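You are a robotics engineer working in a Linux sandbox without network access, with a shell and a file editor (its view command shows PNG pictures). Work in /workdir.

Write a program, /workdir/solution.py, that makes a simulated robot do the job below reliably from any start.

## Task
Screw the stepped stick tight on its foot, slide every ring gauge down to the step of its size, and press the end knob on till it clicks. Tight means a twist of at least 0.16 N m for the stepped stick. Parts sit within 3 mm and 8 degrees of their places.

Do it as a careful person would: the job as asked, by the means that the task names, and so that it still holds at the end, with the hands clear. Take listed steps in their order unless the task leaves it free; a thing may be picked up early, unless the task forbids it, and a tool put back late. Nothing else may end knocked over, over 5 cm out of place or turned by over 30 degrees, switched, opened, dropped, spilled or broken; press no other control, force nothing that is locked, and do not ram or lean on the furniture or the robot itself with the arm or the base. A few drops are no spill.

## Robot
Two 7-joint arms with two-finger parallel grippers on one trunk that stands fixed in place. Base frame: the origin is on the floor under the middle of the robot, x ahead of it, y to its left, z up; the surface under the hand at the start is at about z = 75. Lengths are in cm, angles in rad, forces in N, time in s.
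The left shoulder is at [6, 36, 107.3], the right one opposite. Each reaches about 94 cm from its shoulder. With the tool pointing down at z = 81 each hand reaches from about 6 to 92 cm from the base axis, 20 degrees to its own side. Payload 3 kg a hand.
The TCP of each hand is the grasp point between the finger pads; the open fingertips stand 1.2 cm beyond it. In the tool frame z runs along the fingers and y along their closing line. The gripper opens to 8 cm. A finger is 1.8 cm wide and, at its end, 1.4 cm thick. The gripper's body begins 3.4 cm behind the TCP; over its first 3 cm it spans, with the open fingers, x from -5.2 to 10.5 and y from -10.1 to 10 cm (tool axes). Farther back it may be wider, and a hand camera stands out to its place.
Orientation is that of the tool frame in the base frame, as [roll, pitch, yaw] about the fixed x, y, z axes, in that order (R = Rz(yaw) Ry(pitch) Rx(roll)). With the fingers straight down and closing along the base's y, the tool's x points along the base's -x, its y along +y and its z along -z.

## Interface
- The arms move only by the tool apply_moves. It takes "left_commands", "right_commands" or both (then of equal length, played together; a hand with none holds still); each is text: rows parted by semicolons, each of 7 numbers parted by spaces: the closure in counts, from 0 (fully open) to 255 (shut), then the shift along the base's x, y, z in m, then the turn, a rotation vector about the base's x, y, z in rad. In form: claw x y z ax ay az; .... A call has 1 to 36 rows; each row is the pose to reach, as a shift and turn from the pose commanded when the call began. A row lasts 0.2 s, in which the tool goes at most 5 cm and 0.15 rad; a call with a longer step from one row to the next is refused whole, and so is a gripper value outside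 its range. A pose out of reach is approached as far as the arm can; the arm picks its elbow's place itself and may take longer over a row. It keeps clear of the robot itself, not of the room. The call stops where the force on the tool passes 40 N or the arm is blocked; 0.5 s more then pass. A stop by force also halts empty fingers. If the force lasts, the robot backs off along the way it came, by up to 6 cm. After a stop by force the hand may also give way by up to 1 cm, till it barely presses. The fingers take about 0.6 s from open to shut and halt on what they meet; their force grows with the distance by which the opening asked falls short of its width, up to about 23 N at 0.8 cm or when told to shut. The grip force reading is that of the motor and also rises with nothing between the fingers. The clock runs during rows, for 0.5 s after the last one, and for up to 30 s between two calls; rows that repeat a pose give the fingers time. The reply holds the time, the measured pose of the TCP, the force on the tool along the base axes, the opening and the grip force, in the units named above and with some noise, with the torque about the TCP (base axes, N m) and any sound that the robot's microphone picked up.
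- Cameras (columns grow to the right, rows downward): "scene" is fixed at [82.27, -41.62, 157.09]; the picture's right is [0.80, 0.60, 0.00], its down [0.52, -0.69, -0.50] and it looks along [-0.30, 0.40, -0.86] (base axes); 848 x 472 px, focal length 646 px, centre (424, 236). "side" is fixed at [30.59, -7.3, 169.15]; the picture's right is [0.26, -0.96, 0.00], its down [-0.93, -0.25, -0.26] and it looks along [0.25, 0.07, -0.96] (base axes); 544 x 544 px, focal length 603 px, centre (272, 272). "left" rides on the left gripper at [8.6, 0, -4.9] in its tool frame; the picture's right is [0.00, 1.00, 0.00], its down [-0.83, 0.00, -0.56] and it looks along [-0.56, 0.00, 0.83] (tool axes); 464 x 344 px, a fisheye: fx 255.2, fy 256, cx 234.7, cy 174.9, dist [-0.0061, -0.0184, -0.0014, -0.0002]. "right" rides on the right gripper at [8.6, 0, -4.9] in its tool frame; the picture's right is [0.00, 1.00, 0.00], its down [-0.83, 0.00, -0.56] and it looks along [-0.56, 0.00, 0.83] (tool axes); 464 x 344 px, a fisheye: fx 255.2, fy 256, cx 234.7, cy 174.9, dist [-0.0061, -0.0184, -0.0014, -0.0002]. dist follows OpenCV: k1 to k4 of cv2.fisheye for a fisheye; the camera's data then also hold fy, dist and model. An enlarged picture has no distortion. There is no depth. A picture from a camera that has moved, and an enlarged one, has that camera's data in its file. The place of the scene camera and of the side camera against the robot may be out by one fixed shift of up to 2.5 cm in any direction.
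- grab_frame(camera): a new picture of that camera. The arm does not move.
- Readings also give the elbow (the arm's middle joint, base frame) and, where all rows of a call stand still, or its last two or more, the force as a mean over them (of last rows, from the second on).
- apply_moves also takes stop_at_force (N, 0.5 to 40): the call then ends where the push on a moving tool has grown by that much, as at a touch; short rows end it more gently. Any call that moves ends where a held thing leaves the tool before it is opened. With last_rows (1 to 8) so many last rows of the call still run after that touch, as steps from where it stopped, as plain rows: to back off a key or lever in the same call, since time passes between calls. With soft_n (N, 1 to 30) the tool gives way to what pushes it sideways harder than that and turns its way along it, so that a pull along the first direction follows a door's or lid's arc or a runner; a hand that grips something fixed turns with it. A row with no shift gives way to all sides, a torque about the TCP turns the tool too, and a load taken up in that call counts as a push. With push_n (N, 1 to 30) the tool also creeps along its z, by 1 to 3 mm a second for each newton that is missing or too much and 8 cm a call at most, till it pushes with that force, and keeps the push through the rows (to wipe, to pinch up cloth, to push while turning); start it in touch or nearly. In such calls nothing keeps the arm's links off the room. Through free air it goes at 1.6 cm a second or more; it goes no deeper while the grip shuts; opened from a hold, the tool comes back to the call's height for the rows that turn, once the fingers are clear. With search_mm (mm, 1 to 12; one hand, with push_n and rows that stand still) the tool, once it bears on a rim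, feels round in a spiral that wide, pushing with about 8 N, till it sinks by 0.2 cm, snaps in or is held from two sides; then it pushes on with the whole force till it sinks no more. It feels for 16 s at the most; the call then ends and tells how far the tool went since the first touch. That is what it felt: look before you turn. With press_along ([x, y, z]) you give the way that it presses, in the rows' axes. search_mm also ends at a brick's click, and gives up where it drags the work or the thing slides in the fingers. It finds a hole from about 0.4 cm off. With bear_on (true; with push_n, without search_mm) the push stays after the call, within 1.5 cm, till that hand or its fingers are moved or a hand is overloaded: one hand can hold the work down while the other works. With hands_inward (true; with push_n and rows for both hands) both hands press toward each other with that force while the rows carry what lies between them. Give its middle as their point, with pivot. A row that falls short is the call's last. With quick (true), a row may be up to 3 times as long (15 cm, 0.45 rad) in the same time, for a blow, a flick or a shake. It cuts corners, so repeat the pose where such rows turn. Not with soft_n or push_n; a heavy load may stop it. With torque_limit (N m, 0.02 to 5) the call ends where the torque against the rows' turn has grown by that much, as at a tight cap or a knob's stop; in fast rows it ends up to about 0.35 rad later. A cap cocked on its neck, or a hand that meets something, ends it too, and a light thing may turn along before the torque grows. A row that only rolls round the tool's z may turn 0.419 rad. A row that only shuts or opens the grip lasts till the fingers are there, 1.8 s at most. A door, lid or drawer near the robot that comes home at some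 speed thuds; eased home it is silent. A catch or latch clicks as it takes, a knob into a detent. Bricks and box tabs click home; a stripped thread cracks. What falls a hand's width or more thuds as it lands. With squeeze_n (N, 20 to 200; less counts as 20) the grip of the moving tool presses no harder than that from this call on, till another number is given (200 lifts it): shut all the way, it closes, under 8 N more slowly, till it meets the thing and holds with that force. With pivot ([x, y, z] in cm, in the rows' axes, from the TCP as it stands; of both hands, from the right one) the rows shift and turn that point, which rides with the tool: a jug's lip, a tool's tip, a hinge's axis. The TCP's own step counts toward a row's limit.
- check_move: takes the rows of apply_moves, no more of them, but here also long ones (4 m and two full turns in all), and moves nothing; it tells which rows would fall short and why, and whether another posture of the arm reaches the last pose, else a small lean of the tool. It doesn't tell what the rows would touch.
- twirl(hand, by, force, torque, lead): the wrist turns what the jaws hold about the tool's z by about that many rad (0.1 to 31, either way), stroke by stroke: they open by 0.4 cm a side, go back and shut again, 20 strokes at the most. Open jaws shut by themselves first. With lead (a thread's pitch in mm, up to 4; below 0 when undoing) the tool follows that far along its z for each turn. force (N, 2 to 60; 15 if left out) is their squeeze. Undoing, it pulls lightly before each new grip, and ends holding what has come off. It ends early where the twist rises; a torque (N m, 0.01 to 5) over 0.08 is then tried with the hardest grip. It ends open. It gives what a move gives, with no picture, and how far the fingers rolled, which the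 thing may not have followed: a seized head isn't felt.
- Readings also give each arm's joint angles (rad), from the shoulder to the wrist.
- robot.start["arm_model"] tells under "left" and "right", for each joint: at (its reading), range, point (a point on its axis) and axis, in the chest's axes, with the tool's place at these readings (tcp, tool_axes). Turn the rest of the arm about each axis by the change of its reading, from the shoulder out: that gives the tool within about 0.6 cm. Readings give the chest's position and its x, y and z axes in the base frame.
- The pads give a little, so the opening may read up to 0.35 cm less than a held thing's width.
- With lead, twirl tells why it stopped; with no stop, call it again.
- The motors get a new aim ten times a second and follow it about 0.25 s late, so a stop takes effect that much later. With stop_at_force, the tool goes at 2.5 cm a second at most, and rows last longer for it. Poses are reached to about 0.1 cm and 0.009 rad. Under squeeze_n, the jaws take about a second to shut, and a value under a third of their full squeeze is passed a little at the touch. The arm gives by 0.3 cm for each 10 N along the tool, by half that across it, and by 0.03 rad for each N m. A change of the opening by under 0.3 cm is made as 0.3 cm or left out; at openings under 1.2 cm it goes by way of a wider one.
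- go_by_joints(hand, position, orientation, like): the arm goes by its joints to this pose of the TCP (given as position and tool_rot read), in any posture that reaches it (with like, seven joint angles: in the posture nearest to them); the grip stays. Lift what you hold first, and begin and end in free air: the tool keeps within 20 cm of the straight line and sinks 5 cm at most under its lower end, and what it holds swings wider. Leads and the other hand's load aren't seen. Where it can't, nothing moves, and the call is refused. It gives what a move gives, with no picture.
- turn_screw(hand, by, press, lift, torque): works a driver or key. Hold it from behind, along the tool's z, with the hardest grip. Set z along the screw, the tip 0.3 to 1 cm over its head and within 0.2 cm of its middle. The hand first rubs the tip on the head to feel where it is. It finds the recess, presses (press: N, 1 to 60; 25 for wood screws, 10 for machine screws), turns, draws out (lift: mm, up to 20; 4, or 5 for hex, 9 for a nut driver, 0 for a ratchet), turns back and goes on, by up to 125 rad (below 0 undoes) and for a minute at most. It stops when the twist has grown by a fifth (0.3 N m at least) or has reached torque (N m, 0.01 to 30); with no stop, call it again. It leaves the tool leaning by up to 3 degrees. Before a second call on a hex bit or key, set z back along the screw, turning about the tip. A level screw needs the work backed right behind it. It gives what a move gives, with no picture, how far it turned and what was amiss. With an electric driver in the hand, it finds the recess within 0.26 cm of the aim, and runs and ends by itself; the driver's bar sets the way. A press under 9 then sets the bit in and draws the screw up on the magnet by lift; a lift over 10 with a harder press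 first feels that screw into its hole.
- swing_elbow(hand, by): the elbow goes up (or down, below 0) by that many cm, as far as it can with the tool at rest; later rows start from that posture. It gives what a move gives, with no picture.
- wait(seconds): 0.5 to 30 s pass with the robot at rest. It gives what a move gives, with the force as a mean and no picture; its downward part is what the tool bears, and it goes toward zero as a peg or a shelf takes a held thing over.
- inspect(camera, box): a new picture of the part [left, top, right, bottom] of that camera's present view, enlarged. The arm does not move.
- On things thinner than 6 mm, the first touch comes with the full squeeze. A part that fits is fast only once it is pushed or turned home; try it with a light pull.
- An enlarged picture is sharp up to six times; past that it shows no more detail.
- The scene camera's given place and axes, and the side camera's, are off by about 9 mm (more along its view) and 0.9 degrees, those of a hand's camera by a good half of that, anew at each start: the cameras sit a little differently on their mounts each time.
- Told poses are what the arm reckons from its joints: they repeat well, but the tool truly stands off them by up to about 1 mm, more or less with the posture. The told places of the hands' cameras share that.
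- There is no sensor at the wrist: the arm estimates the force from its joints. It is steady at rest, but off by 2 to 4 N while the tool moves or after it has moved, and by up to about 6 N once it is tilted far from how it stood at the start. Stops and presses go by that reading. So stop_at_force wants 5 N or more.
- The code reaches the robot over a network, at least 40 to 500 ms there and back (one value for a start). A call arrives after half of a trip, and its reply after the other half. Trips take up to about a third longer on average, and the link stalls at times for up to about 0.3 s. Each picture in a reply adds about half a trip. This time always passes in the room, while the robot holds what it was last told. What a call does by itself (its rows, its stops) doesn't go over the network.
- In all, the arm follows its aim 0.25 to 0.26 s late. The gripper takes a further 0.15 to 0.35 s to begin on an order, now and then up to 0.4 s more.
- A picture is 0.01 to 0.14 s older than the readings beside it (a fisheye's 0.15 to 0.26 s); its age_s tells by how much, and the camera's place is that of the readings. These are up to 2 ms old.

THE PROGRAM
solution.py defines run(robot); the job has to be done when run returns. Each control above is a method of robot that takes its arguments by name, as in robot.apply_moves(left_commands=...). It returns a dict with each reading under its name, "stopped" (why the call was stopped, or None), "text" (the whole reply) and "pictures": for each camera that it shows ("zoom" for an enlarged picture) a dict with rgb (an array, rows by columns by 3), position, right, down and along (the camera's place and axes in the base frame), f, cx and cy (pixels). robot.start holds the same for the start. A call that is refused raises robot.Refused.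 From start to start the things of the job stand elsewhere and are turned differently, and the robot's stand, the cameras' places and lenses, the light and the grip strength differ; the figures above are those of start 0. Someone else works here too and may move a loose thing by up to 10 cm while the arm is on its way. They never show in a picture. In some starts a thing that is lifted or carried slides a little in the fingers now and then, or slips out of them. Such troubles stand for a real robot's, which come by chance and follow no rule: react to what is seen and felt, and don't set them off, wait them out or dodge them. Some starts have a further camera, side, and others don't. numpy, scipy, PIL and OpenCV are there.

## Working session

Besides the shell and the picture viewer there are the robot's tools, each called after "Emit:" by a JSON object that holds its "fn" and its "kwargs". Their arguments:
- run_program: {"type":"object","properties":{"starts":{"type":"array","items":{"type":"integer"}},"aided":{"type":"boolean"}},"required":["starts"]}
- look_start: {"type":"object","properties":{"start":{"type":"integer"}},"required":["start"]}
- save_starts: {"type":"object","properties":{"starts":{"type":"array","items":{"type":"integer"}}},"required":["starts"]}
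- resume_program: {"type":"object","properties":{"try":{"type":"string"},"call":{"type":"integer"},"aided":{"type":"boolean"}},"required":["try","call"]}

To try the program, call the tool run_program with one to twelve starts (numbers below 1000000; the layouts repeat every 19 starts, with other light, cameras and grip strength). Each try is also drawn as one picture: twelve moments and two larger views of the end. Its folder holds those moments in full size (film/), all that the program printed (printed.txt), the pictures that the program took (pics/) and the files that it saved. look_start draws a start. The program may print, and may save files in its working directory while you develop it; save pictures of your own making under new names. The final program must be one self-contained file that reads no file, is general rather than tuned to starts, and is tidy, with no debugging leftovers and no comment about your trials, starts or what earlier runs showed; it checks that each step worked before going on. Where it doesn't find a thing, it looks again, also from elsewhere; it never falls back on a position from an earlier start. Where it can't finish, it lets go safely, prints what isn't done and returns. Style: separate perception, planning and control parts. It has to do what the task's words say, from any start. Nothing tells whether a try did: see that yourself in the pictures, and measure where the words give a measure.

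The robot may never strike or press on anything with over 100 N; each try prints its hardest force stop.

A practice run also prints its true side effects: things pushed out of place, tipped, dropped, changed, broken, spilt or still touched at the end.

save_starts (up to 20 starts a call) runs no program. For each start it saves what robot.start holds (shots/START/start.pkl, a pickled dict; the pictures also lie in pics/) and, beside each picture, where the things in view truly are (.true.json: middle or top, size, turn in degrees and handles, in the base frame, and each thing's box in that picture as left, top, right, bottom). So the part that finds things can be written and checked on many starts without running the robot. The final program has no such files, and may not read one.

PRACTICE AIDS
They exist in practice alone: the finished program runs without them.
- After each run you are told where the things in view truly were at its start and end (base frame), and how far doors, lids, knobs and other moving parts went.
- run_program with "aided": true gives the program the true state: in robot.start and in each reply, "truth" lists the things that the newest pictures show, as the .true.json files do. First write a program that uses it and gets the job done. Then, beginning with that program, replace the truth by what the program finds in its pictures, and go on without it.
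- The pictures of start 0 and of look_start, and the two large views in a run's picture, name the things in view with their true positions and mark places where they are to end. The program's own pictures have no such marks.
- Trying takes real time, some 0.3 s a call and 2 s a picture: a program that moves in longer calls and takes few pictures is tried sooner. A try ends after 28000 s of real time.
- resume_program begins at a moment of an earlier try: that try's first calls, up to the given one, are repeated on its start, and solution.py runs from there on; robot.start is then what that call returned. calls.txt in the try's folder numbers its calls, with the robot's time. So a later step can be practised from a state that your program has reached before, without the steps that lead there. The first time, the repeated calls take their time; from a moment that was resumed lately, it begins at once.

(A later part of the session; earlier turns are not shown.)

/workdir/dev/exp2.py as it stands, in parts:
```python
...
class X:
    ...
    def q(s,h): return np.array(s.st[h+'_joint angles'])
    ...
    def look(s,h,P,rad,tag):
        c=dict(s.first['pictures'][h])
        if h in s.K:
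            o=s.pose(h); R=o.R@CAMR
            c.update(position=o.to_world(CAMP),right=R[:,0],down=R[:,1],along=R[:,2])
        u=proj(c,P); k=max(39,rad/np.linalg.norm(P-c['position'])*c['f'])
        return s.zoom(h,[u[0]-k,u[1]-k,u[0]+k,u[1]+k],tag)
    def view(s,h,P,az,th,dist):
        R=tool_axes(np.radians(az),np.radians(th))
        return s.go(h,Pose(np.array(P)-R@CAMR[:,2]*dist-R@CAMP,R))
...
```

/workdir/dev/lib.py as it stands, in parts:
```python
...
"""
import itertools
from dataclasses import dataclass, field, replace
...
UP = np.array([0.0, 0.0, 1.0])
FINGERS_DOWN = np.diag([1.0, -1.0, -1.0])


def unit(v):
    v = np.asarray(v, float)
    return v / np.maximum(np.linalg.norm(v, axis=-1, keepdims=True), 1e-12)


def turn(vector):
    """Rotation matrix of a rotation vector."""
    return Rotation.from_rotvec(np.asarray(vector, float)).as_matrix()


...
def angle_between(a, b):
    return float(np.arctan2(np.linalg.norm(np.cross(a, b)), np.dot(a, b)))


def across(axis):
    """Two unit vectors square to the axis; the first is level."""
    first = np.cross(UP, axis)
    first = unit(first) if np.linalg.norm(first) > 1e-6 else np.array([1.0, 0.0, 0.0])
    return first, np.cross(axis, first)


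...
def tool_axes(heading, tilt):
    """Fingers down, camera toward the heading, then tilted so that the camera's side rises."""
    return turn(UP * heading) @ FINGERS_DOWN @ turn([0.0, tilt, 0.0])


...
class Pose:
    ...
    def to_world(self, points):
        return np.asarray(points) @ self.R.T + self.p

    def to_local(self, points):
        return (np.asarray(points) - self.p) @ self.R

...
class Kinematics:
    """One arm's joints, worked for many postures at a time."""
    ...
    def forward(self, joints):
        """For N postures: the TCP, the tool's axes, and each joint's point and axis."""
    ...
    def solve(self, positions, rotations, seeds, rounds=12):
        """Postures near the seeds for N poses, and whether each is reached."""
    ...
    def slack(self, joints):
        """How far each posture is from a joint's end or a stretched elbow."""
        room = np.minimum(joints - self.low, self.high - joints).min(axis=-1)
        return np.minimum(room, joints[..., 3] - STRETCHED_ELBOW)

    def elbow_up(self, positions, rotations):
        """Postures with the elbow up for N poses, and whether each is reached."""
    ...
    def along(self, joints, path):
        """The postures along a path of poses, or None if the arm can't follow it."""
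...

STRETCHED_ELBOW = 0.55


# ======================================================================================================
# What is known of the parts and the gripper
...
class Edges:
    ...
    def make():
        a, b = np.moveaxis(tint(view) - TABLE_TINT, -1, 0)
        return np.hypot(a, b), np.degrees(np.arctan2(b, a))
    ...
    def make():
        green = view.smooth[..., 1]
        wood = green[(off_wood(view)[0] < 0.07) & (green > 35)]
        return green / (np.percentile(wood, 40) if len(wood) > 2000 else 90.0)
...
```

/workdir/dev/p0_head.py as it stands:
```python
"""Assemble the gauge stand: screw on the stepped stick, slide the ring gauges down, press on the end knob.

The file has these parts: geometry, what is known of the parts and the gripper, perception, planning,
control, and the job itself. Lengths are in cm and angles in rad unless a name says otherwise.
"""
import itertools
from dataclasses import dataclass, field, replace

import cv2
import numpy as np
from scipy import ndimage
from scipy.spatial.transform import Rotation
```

View /workdir/tmp/a.png

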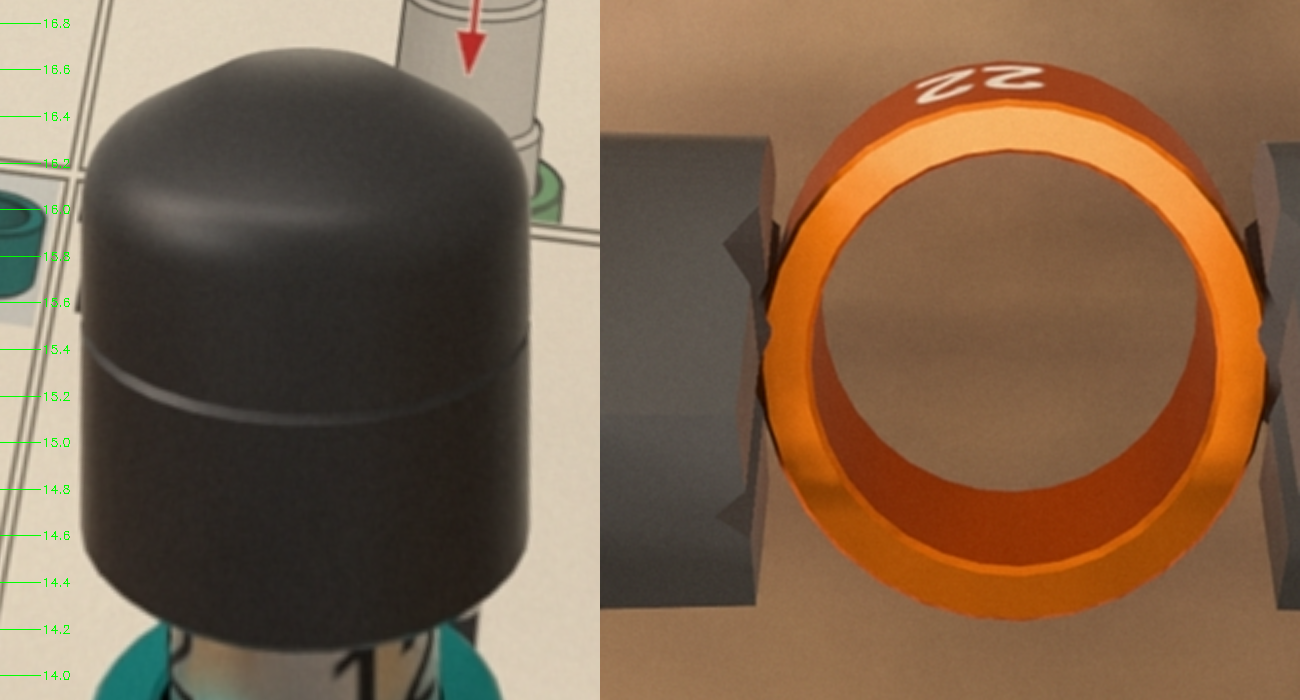

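```bash
cd /workdir/dev; cp lib.py lib_old.py
python3 - <<'EOF'
s=open('p1_geom.py').read()
s=s.replace('''    return turn(UP * heading) @ FINGERS_DOWN @ turn([0.0, tilt, 0.0])
''','''    return turn(np.multiply.outer(heading, UP)) @ FINGERS_DOWN @ turn(np.multiply.outer(tilt, [0.0, 1.0, 0.0]))


def all_pairs(first, second):
    """Every combination of two lists of degrees, as two arrays in rad."""
    return np.radians(np.array(list(itertools.product(first, second)), float).T)
''')
s=s.replace('''

STRETCHED_ELBOW = 0.55
''','')
s=s.replace('''FINGERS_DOWN = np.diag([1.0, -1.0, -1.0])
''','''FINGERS_DOWN = np.diag([1.0, -1.0, -1.0])
STRETCHED_ELBOW = 0.55
''')
open('p1_geom.py','w').write(s)
EOF
cat > p2_parts.py <<'EOF'

# ======================================================================================================
# What is known of the parts and the gripper
# ======================================================================================================

class Shape:
    """A turned shape, given by its profile as (height, radius) from its lower end.

    bore is the radius of a hole right through, grip the stretch of heights that the pads are to take,
    and seat the height on the stick at which its lower end belongs."""

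    def __init__(self, name, profile, bore=0.0, grip=None, seat=None):
        self.name, self.bore, self.grip, self.seat = name, bore, grip, seat
        self.profile = np.array(profile, float)
        self.slabs = np.array([(a[0], b[0], a[1], b[1]) for a, b in zip(profile, profile[1:]) if b[0] > a[0]])
        self.length = self.profile[-1, 0]
        self.radius = self.profile[:, 1].max()
        self.surface = self.points_apart(0.13)
        self.sparse_surface = self.points_apart(0.6)

    def radius_at(self, height):
        return float(np.interp(height, *self.profile.T))

    def height_at(self, radii):
        """How high the shape reaches at these distances from its axis."""
        heights = np.linspace(self.length, 0, 300)
        reach = np.maximum.accumulate(np.interp(heights, *self.profile.T))
        return np.append(heights, 0.0)[np.searchsorted(reach, radii)]

    def points_apart(self, spacing):
        corners = np.vstack([(0, self.bore), self.profile, (self.length, self.bore)])
        line = np.vstack([np.linspace(a, b, int(np.linalg.norm(b - a) / spacing) + 2)[1:]
                          for a, b in zip(corners, corners[1:])])
        return np.vstack([circle(radius, int(6.3 * radius / spacing) + 3) + UP * z for z, radius in line])


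def circle(radius, count):
    angle = np.linspace(0, 2 * np.pi, count, endpoint=False)
    return radius * np.stack([np.cos(angle), np.sin(angle), 0 * angle], axis=1)


COLLAR, STEP, STEP_COUNT, RING_HEIGHT = 1.8, 1.6, 7, 0.9
BOSS_TOP, STUD_TOP, THREAD_PITCH_MM = 1.6, 2.7, 1.25
BOARD_TOP, PEG_TOP = 1.0, 2.0


def stick_profile():
    profile = [(0, 1.62), (0.08, 1.7), (COLLAR - 0.08, 1.7), (COLLAR, 1.62), (COLLAR, 1.165)]
    for k in range(STEP_COUNT):
        top, radius = COLLAR + STEP * (k + 1), 1.165 - 0.1 * k
        profile += [(top - 0.1, radius), (top, radius - 0.1)]
    return profile + [(13.0, 0.35), (13.8, 0.35), (13.9, 0.25)]


FOOT = Shape("foot", [(0, 4.8), (0.65, 4.8), (0.8, 4.65), (0.8, 2.1), (BOSS_TOP - 0.1, 2.1), (BOSS_TOP, 2.0),
                      (BOSS_TOP, 0.4), (STUD_TOP, 0.4)])
STICK = Shape("stepped stick", stick_profile(), grip=(11.8, 13.0))
KNOB = Shape("end knob", [(0, 0.95), (1.45, 0.95), (1.6, 0.85), (1.68, 0.68), (1.85, 0.3), (1.9, 0.1)],
             grip=(0.5, 1.4), seat=13.0)
RINGS = [Shape(f"{colour} ring gauge", [(0, 1.5 - 0.1 * k), (RING_HEIGHT, 1.5 - 0.1 * k)], bore=1.2 - 0.1 * k,
               grip=(0.0, RING_HEIGHT), seat=COLLAR + STEP * k)
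         for k, colour in enumerate(["blue", "orange", "green", "purple", "yellow", "red", "teal"])]
LOOSE = [STICK, *RINGS, KNOB]


def hull_points(sections, spacing):
    """Points on the skin of a body whose sections are rectangles (z, x from, x to, y from, y to)."""
    sections = np.array(sections, float)
    layers = np.vstack([np.linspace(a, b, int(np.abs(b - a).max() / spacing) + 2)
                        for a, b in zip(sections, sections[1:])])
    points = []
    for k, (z, x0, x1, y0, y1) in enumerate(layers):
        xs, ys = (np.linspace(a, b, int(abs(b - a) / spacing) + 2) for a, b in ((x0, x1), (y0, y1)))
        points += [(x, y, z) for x in xs for y in ys if k == 0 or x in (x0, x1) or y in (y0, y1)]
    return np.unique(np.array(points), axis=0)


HAND_BODY = np.vstack([
    hull_points([(-3.4, -1.3, 1.3, -10, 10), (-4.7, -1.9, 1.9, -10, 10), (-8, -2.6, 2.6, -10, 10),
                 (-10, -3.1, 3.1, -10, 10)], 1.0),                                          # housing
    hull_points([(-3.8, -5.2, -2.8, -1.8, 1.8), (-7.6, -5.2, -2.8, -1.8, 1.8)], 0.7),       # box at its back
    hull_points([(-3.3, 8.6, 9.3, -1.5, 1.5), (-5.3, 6.8, 10.6, -1.5, 1.5), (-7.3, 8, 8.8, -1.5, 1.5)], 0.7),
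    hull_points([(-5.9, 7.4, 8.6, -0.6, 0.6), (-9.6, 2.0, 3.2, -0.6, 0.6)], 0.6),           # camera and its stalk
    *(circle(5.5, 30) - UP * depth for depth in np.arange(11.0, 28.0, 1.5))])               # wrist


@functools.lru_cache(maxsize=None)
def finger_points(opening, shut_to=None):
    """Points on both fingers at an opening, and on the way they go when they shut to a narrower one."""
    inner, outer = (shut_to or opening) / 2, opening / 2
    one = hull_points([(1.2, -0.7, 0.7, inner, outer + 1.4), (1.0, -0.9, 0.9, inner, outer + 1.4),
                       (-0.6, -0.9, 0.9, inner, outer + 1.5), (-2.0, -1.0, 1.0, inner + 1.0, outer + 2.6),
                       (-3.4, -1.0, 1.0, inner + 1.0, outer + 2.6)], 0.45)
    return np.vstack([one, one * (1, -1, 1)])


def on_pads(points):
    """Which points (tool frame) lie well within the pads, seen along the closing line."""
    x, z = np.abs(points[..., 0]), np.abs(points[..., 2] - 0.3)
    return (x < 0.78) & (z < 0.78) & (x + z < 1.4)
EOF
cat > p3_view.py <<'EOF'

# ======================================================================================================
# Perception: pictures and parts
# ======================================================================================================

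class Mount:
    """How a camera truly sits against its told place, and the colour cast of its pictures.

    offset is what the arm that carries it must add to its told positions to agree with the other arm."""

    def __init__(self):
        self.error = np.zeros(6)
        self.offset = np.zeros(3)
        self.cast = np.zeros(2)

    def correct(self, told, extra=0.0):
        error = self.error + extra
        return Pose(told.to_world(error[:3]) + self.offset, told.R @ turn(error[3:]))


class View:
    """A picture with its camera."""

    FISHEYE_RIM = 1.02

    def __init__(self, picture, mount):
        self.rgb, self.mount = picture["rgb"], mount
        self.size = np.array(self.rgb.shape[1::-1])
        axes = np.array([picture["right"], picture["down"], picture["along"]], float).T
        self.told = Pose(np.array(picture["position"], float), Rotation.from_matrix(axes).as_matrix())
        self.focal = np.array([picture["f"], picture.get("fy", picture["f"])], float)
        self.centre = np.array([picture["cx"], picture["cy"]], float) - 0.5
        self.fisheye = np.array(picture["dist"], float) if picture.get("model") == "fisheye" else None
        self.maps = {}

    @property
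    def pose(self):
        return self.mount.correct(self.told)

    def bend(self, angle):
        return angle * (1 + sum(k * angle ** (2 * i + 2) for i, k in enumerate(self.fisheye)))

    def project(self, points, pose=None):
        local = (pose or self.pose).to_local(points)
        flat, depth = local[..., :2], local[..., 2:]
        if self.fisheye is None:
            image = np.where(depth > 0.5, flat / np.maximum(depth, 0.5), 50.0)
        else:
            radius = np.linalg.norm(flat, axis=-1, keepdims=True) + 1e-9
            angle = np.arctan2(radius, depth)
            image = np.where(angle < self.FISHEYE_RIM, flat / radius * self.bend(angle), 50.0)
        return image * self.focal + self.centre

    def rays(self, pixels):
        """The directions in which pixels of a picture without distortion look."""
        image = (np.asarray(pixels, float) - self.centre) / self.focal
        return unit(np.concatenate([image, np.ones(image.shape[:-1] + (1,))], axis=-1)) @ self.pose.R.T

    def at_height(self, pixels, z):
        rays, eye = self.rays(pixels), self.pose.p
        return eye + rays * ((z - eye[2]) / np.minimum(rays[..., 2:], -1e-3))

    def inside(self, pixels, border=0):
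        return np.all((pixels >= border) & (pixels <= self.size - 1 - border), axis=-1)

    def scale_at(self, point):
        """Pixels to the cm at a point."""
        return self.focal[0] / np.linalg.norm(point - self.pose.p)


def once_per_view(make):
    """Keep the map that a function makes of a view with that view."""
    @functools.wraps(make)
    def kept(view, *arguments):
        if (make, arguments) not in view.maps:
            view.maps[make, arguments] = make(view, *arguments)
        return view.maps[make, arguments]
    return kept


def sample(image, pixels):
    """The image's values at any array of pixel places."""
    pixels = np.asarray(pixels, np.float32)
    flat = pixels.reshape(-1, 2)
    padded = np.resize(flat, (-(-len(flat) // 1024), 1024, 2))
    values = cv2.remap(image, padded, None, cv2.INTER_LINEAR, borderMode=cv2.BORDER_REPLICATE)
    return values.reshape((-1,) + image.shape[2:])[:len(flat)].reshape(pixels.shape[:-1] + image.shape[2:])


@dataclass(frozen=True)
class Part:
    """A turned part at a place: its shape, the middle of its lower end and its axis."""
    shape: Shape
    origin: np.ndarray
    axis: np.ndarray

    @classmethod
    def around(cls, shape, middle, axis):
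        return cls(shape, middle - axis * shape.length / 2, axis)

    def at(self, height):
        return self.origin + height * self.axis

    @property
    def middle(self):
        return self.at(self.shape.length / 2)

    @property
    def tilt(self):
        return angle_between(self.axis, UP)

    @property
    def frame(self):
        return Pose(self.origin, np.array([*across(self.axis), self.axis]).T)

    def flipped(self):
        return Part.around(self.shape, self.middle, -self.axis)

    def moved(self, change):
        """Shifted by the first three numbers and leaned about its middle by the last two."""
        return Part.around(self.shape, self.middle + change[:3], unit(self.axis + change[3:] @ across(self.axis)))

    def seen_from(self, pose):
        return Part(self.shape, pose.to_local(self.origin), self.axis @ pose.R)

    def carried_by(self, pose):
        return Part(self.shape, pose.to_world(self.origin), pose.R @ self.axis)

    def hit_by(self, starts, rays):
        """Which of the rays meet the part."""
        frame = self.frame
        starts, rays = frame.to_local(starts)[..., None, :], (rays @ frame.R)[..., None, :]
        z, dz = starts[..., 2], np.where(np.abs(rays[..., 2]) < 1e-6, 1e-6, rays[..., 2])
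        a, b, c = (np.sum((u * v)[..., :2], axis=-1) for u, v in ((rays, rays), (rays, starts), (starts, starts)))
        low, high, r_low, r_high = self.shape.slabs.T
        enter, leave = np.maximum(np.sort([(low - z) / dz, (high - z) / dz], axis=0), 0)
        slope = (r_high - r_low) / (high - low)
        r, dr = r_low + slope * (z - low), slope * dz
        A, B, C = a - dr ** 2, b - r * dr, c - r ** 2
        nearest = np.clip(-B / np.where(np.abs(A) < 1e-9, 1e-9, A), enter, leave)
        within = np.any([(A * t + 2 * B) * t + C < 0 for t in (enter, leave, nearest)], axis=0)
        beside_bore = np.any([(a * t + 2 * b) * t + c > self.shape.bore ** 2 for t in (enter, leave)], axis=0)
        return np.any(within & beside_bore & (leave > enter), axis=-1)

    def rim_points(self, rims, spacing):
        """Points on rims, the rim's direction at each, and the direction that leads off the material."""
        frame = self.frame
        circles = [circle(1.0, int(np.clip(6.3 * radius / spacing, 16, 120))) @ frame.R.T for _, radius in rims]
        points = np.vstack([self.at(z) + radius * out for (z, radius), out in zip(rims, circles)])
        off = np.vstack([out * (-1 if radius == self.shape.bore else 1) for (_, radius), out in zip(rims, circles)])
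        return points, np.cross(self.axis, off), off

    def silhouette(self, eye, spacing=0.12):
        """Points of the part's outline as seen from the eye, and the outward direction at each."""
        start = eye - self.origin
        height = start @ self.axis
        distance = max(np.linalg.norm(start - height * self.axis), 1e-6)
        toward = unit(start - height * self.axis)
        holes = [(0, self.shape.bore), (self.shape.length, self.shape.bore)] if self.shape.bore else []
        points, tangents, _ = ([rows] for rows in self.rim_points([*self.shape.profile, *holes], spacing))
        for low, high, r_low, r_high in self.shape.slabs:
            slope = (r_high - r_low) / (high - low)
            cosine = (r_low + slope * (height - low)) / distance
            count = int((high - low) * distance / np.linalg.norm(start) / spacing)
            if abs(cosine) < 1 and count:
                z = low + (high - low) * (np.arange(count)[:, None] + 0.5) / count
                for sign in (1, -1):
                    out = cosine * toward + sign * np.sqrt(1 - cosine ** 2) * np.cross(self.axis, toward)
                    points.append(self.origin + z * self.axis + (r_low + slope * (z - low)) * out)
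                    tangents.append(np.tile(self.axis + slope * out, (count, 1)))
        points, tangents = np.vstack(points), np.vstack(tangents)
        normals = unit(np.cross(points - eye, tangents))
        ahead, behind = (self.hit_by(eye, unit(points + nudge * normals - eye)) for nudge in (0.004, -0.004))
        normals[ahead] *= -1
        return points[ahead != behind], normals[ahead != behind]

    def visible_rims(self, eye, rims, spacing=0.12):
        """The points of these rims that the eye sees, and the direction off the material at each."""
        points, tangents, off = self.rim_points(rims, spacing)
        back = unit(eye - points)
        normals = unit(np.cross(back, tangents))
        normals *= np.sign(np.sum(normals * off, axis=1))[:, None]
        seen = ~self.hit_by(points + 0.01 * back + 0.005 * off, back)
        return points[seen], normals[seen]
EOF
cat > p4_colour.py <<'EOF'

# ======================================================================================================
# Perception: colours
# ======================================================================================================

TABLE_TINT = np.array([0.26, -0.29])

# For each ring: in which direction (degrees) its tint lies from the table's, within how much, and how far at least.
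RING_TINTS = dict(zip(RINGS, [(130, 18, 0.62), (299, 16, 0.25), (215, 22, 0.3), (68, 20, 0.3), (263, 18, 0.25),
                              (0, 22, 0.3), (175, 14, 0.45)]))


def ramp(value, zero, one):
    return np.clip((value - zero) / (one - zero), 0, 1).astype(np.float32)


@once_per_view
def smooth(view):
    return cv2.GaussianBlur(view.rgb.astype(np.float32), (0, 0), 0.8)


def raw_tint(colour):
    """Red and blue against green, in logarithms: it does not change with shade, and grey is zero."""
    log = np.log(colour + 6)
    return log[..., [0, 2]] - log[..., [1]]


def colour_cast(view):
    """The cast of a camera, from a picture that shows mostly table."""
    tints, cast = raw_tint(smooth(view)).reshape(-1, 2) - TABLE_TINT, np.zeros(2)
    for spread in (0.22, 0.12, 0.06, 0.05):
        near = tints[np.linalg.norm(tints - cast, axis=1) < spread]
        cast = np.median(near, axis=0) if len(near) else cast
    return cast


@once_per_view
def tint(view):
    return (raw_tint(smooth(view)) - view.mount.cast).astype(np.float32)


@once_per_view
def off_wood(view):
    """For each pixel how far its tint is from the table's, and in which direction (degrees)."""
    a, b = np.moveaxis(tint(view) - TABLE_TINT, -1, 0)
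    return np.hypot(a, b), np.degrees(np.arctan2(b, a))


@once_per_view
def table_brightness(view):
    green = smooth(view)[..., 1]
    wood = green[(off_wood(view)[0] < 0.06) & (green > 35)]
    return np.median(wood) if len(wood) > 4000 else 95.0


@once_per_view
def lightness(view):
    """Brightness with the table's in this picture as 1."""
    return smooth(view)[..., 1] / table_brightness(view)


@once_per_view
def greyness(view):
    return ramp(np.linalg.norm(tint(view), axis=-1), 0.30, 0.17)


@once_per_view
def looks_wooden(view):
    return ramp(off_wood(view)[0], 0.24, 0.17) * ramp(lightness(view), 0.12, 0.22)


@once_per_view
def looks_dark(view):
    dull = ramp(np.linalg.norm(tint(view), axis=-1), 0.5, 0.4)
    return np.maximum(greyness(view) * ramp(lightness(view), 1.5, 1.1), dull * ramp(lightness(view), 0.55, 0.35))


@once_per_view
def looks_metal(view):
    return greyness(view) * ramp(lightness(view), 0.5, 0.9)


@once_per_view
def has_tint_of(view, ring):
    direction, spread, least = RING_TINTS[ring]
    distance, angle = off_wood(view)
    return ramp(distance, least - 0.1, least + 0.05) * ramp(np.abs((angle - direction + 180) % 360 - 180),
                                                            spread + 8, spread - 2)


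@once_per_view
def looks_like(view, shape):
    """For each pixel how much it looks like the part; of a ring, the bright face most."""
    if shape in RING_TINTS:
        tinted, brightness = has_tint_of(view, shape), smooth(view).max(axis=-1)
        face = np.percentile(brightness[tinted > 0.5], 90) if (tinted > 0.5).any() else 255
        return tinted * ramp(brightness, -0.3 * face, face)
    return looks_metal(view) if shape is STICK else looks_dark(view)
EOF
cat > p5_fit.py <<'EOF'

# ======================================================================================================
# Perception: fitting a part to the edges in pictures
# ======================================================================================================

def expected_edges(part, eye):
    """Where the part should show edges, and the direction off the part at each."""
    shape = part.shape
    if shape is STICK and part.tilt < 0.6:
        # Upright, its sides mirror the table; only the collar's top and the chamfers stand out.
        return part.visible_rims(eye, [(low, wide) for low, _, wide, narrow in shape.slabs if narrow < wide])
    points, outward = part.silhouette(eye)
    if shape.bore:
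        face = shape.length if (eye - part.middle) @ part.axis > 0 else 0.0
        rim, off = part.visible_rims(eye, [(face, shape.radius), (face, shape.bore)])
        far = np.abs((points - part.at(face)) @ part.axis) > 0.01
        points, outward = np.vstack([points[far], rim]), np.vstack([outward[far], off])
    return points, outward


@dataclass
class Edges:
    """Points of a part (in its own frame) with the picture's edges found for them."""
    view: View
    local: np.ndarray
    pixels: np.ndarray
    normals: np.ndarray
    scale: float
    sought: int

    def misses(self, frame, camera):
        """How far each point lies from its edge, in cm at the part."""
        shown = self.view.project(frame.to_world(self.local), camera)
        return np.sum((shown - self.pixels) * self.normals, axis=1) / self.scale


def find_edges(view, part, reach, others):
    """Seek the picture's edge within reach of each place where one is expected and no other part hides it."""
    camera, scale = view.pose, view.scale_at(part.middle)
    points, outward = expected_edges(part, camera.p)
    pixels = view.project(points, camera)
    normals = unit(view.project(points + 0.02 * outward, camera) - pixels)
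    keep = view.inside(pixels, 4)
    for other in others:
        keep &= ~other.hit_by(points, unit(camera.p - points))
    points, pixels, normals = points[keep], pixels[keep], normals[keep]
    if len(points) < 8:
        return None
    span = int(np.ceil(max(2.0, reach * scale)))
    offsets = np.arange(-span - 3, span + 4)
    lines = pixels[:, None] + offsets[:, None] * normals[:, None]
    colour, like = sample(smooth(view), lines), sample(looks_like(view, part.shape), lines)
    contrast = np.linalg.norm(colour[:, 4:-2] - colour[:, 2:-4], axis=-1)
    leaving = np.clip(like[:, :-6] + like[:, 1:-5] - like[:, 5:-1] - like[:, 6:], 0, None) / 2
    score = contrast / (contrast + 25) * leaving * np.exp(-0.5 * (offsets[3:-3] / span) ** 2)
    best, rows = score.argmax(axis=1), np.arange(len(points))
    found = score[rows, best] > 0.04
    padded = np.pad(contrast, ((0, 0), (2, 2)))
    best = best + 1 + np.argmax([padded[rows, best + k] for k in (1, 2, 3)], axis=0)
    before, peak, after = (padded[rows, best + k] for k in (-1, 0, 1))
    fine = np.clip((after - before) / (2 * np.maximum(2 * peak - before - after, 1e-6)), -1, 1)
    pixels = pixels + (best - 2 - span + fine)[:, None] * normals
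    return Edges(view, part.frame.to_local(points[found]), pixels[found], normals[found], scale, len(points))


def fit_part(part, views, reaches, freedom=(1, 1, 1, 0.5, 0.5), others=(), mount=None):
    """Move the part till it lies on the edges in all views, seeking them ever nearer (reaches).

    freedom is how far each of its three shifts and two leans may be off (0: not at all). With a mount, the
    camera's error is fitted along. Gives the part, and the share of its expected edges that were met."""
    first, share = part, 0.0
    spread = np.concatenate([freedom, [0.6] * 3 + [0.012] * 3 if mount else np.zeros(6)])
    free = np.flatnonzero(spread)
    for reach in reaches:
        edges = [e for e in (find_edges(view, part, reach, others) for view in views) if e is not None]
        if sum(len(e.pixels) for e in edges) < 10:
            return part, 0.0
        frame, middle, sideways = part.frame, part.middle, np.array(across(part.axis))
        so_far = np.concatenate([middle - first.middle, sideways @ (part.axis - first.axis),
                                 mount.error if mount else np.zeros(6)])

        def misses(change):
            lean = turn(np.cross(part.axis, change[3:5] @ sideways))
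            moved = Pose(middle + change[:3] + lean @ (frame.p - middle), lean @ frame.R)
            return np.concatenate([e.misses(moved, e.view.mount.correct(e.view.told, change[5:])) for e in edges])

        miss = misses(np.zeros(11))
        J = np.array([(misses(np.eye(11)[k] * 1e-4) - miss) / 1e-4 for k in free]).T
        grain = np.concatenate([np.full(len(e.pixels), max(0.012, 0.7 / e.scale)) for e in edges])
        step = np.zeros(len(free))
        for width in (1.0, 0.5, 0.3, 0.2, 0.2):
            noise = np.maximum(grain, reach * width)
            weight = 0.1 / (1 + ((miss + J @ step) / noise) ** 2) ** 2 / noise ** 2
            step = -np.linalg.solve(J.T @ (J * weight[:, None]) + np.diag(spread[free] ** -2.0),
                                    J.T @ (weight * miss) + so_far[free] / spread[free] ** 2)
        change = np.zeros(11)
        change[free] = step
        part = part.moved(change[:5])
        if mount:
            mount.error = mount.error + change[5:]
        share = np.sum(np.abs(miss + J @ step) < np.maximum(0.04, 2 * grain)) / sum(e.sought for e in edges)
    return part, float(share)
EOF
sed -i 's/^import itertools/import functools\nimport itertools/' p0_head.py
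cat > t_park.py <<'EOF'
import pickle
st=pickle.load(open('../shots/0/start.pkl','rb'))
np.set_printoptions(precision=2,suppress=True,linewidth=170)
for h,s in(('left',1),('right',-1)):
    K=Kinematics(st['arm_model'][h],st['chest position'],st['chest axes']); print(K.low,K.high)
    for p,az,th in (((36,36*s,118),180,0),((40,36*s,112),180,0),((36,36*s,118),90*s,0),((36,36*s,118),0,0),((58,19*s,112),0,22),((60,19*s,112),0,15),((58,19*s,116),0,22)):
        R=tool_axes(np.radians(az),np.radians(th)); q,ok=K.elbow_up(np.array([p],float),R[None]); print(h,p,az,th,q[0],ok,K.slack(q),K.forward(q)[2][0,3])
print(len(HAND_BODY),len(finger_points(4.0,3.0)),[len(s.surface) for s in (FOOT,STICK,KNOB)],[len(s.sparse_surface) for s in (FOOT,STICK,KNOB)])
EOF
cat p0_head.py p1_geom.py p2_parts.py p3_view.py p4_colour.py p5_fit.py t_park.py > /tmp/t.py; python3 /tmp/t.py
```

```text
[-2.86 -1.73 -2.86  0.1  -2.86 -0.58 -3.65] [2.86 1.73 2.86 3.04 2.86 3.12 2.08]
left (36, 36, 118) 180 0 [-0.   -0.83  0.    2.51 -0.    1.46 -0.  ] [ True] [0.52] [-11.87  35.98 134.66]
left (40, 36, 112) 180 0 [-0.   -0.69  0.    2.58 -0.    1.25 -0.  ] [ True] [0.45] [ -7.86  35.99 136.89]
left (36, 36, 118) 90 0 [-0.   -0.83 -0.    2.51 -0.    1.46 -1.57] [ True] [0.52] [-11.87  35.98 134.66]
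left (36, 36, 118) 0 0 [-0.   -0.83  0.    2.51 -0.    1.46 -3.14] [ True] [0.51] [-11.87  35.98 134.66]
left (58, 19, 112) 0 22 [ 0.38 -0.2  -0.04  2.29 -0.21  0.7  -2.67] [ True] [0.75] [  7.68  35.68 139.93]
left (60, 19, 112) 0 15 [ 0.35 -0.1  -0.03  2.14 -0.11  0.86 -2.75] [ True] [0.89] [ 10.71  34.49 139.6 ]
left (58, 19, 116) 0 22 [ 0.38 -0.24 -0.04  2.22 -0.19  0.81 -2.69] [ True] [0.82] [  6.72  36.03 139.97]
[-2.86 -1.73 -2.86  0.1  -2.86 -0.58 -3.65] [2.86 1.73 2.86 3.04 2.86 3.12 2.08]
right (36, -36, 118) 180 0 [ 0.   -0.83  0.    2.51  0.    1.46  0.  ] [ True] [0.52] [-11.87 -36.01 134.66]
right (40, -36, 112) 180 0 [ 0.   -0.69  0.    2.58  0.    1.25  0.  ] [ True] [0.45] [ -7.86 -36.01 136.9 ]
right (36, -36, 118) -90 0 [ 0.   -0.83  0.    2.51  0.    1.46 -1.57] [ True] [0.52] [-11.86 -36.01 134.67]
right (36, -36, 118) 0 0 [ 0.   -0.83  0.    2.51  0.    1.46 -3.14] [ True] [0.51] [-11.86 -36.01 134.67]
right (58, -19, 112) 0 22 [ 0.38 -0.2  -0.04  2.29 -0.21  0.7  -2.67] [ True] [0.75] [  7.69 -35.69 139.93]
right (60, -19, 112) 0 15 [ 0.35 -0.1  -0.03  2.13 -0.11  0.86 -2.75] [ True] [0.89] [ 10.72 -34.5  139.59]
right (58, -19, 116) 0 22 [ 0.38 -0.23 -0.04  2.22 -0.19  0.81 -2.69] [ True] [0.82] [  6.73 -36.04 139.97]
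1323 580 [11456, 6623, 1099] [736, 503, 89]
```

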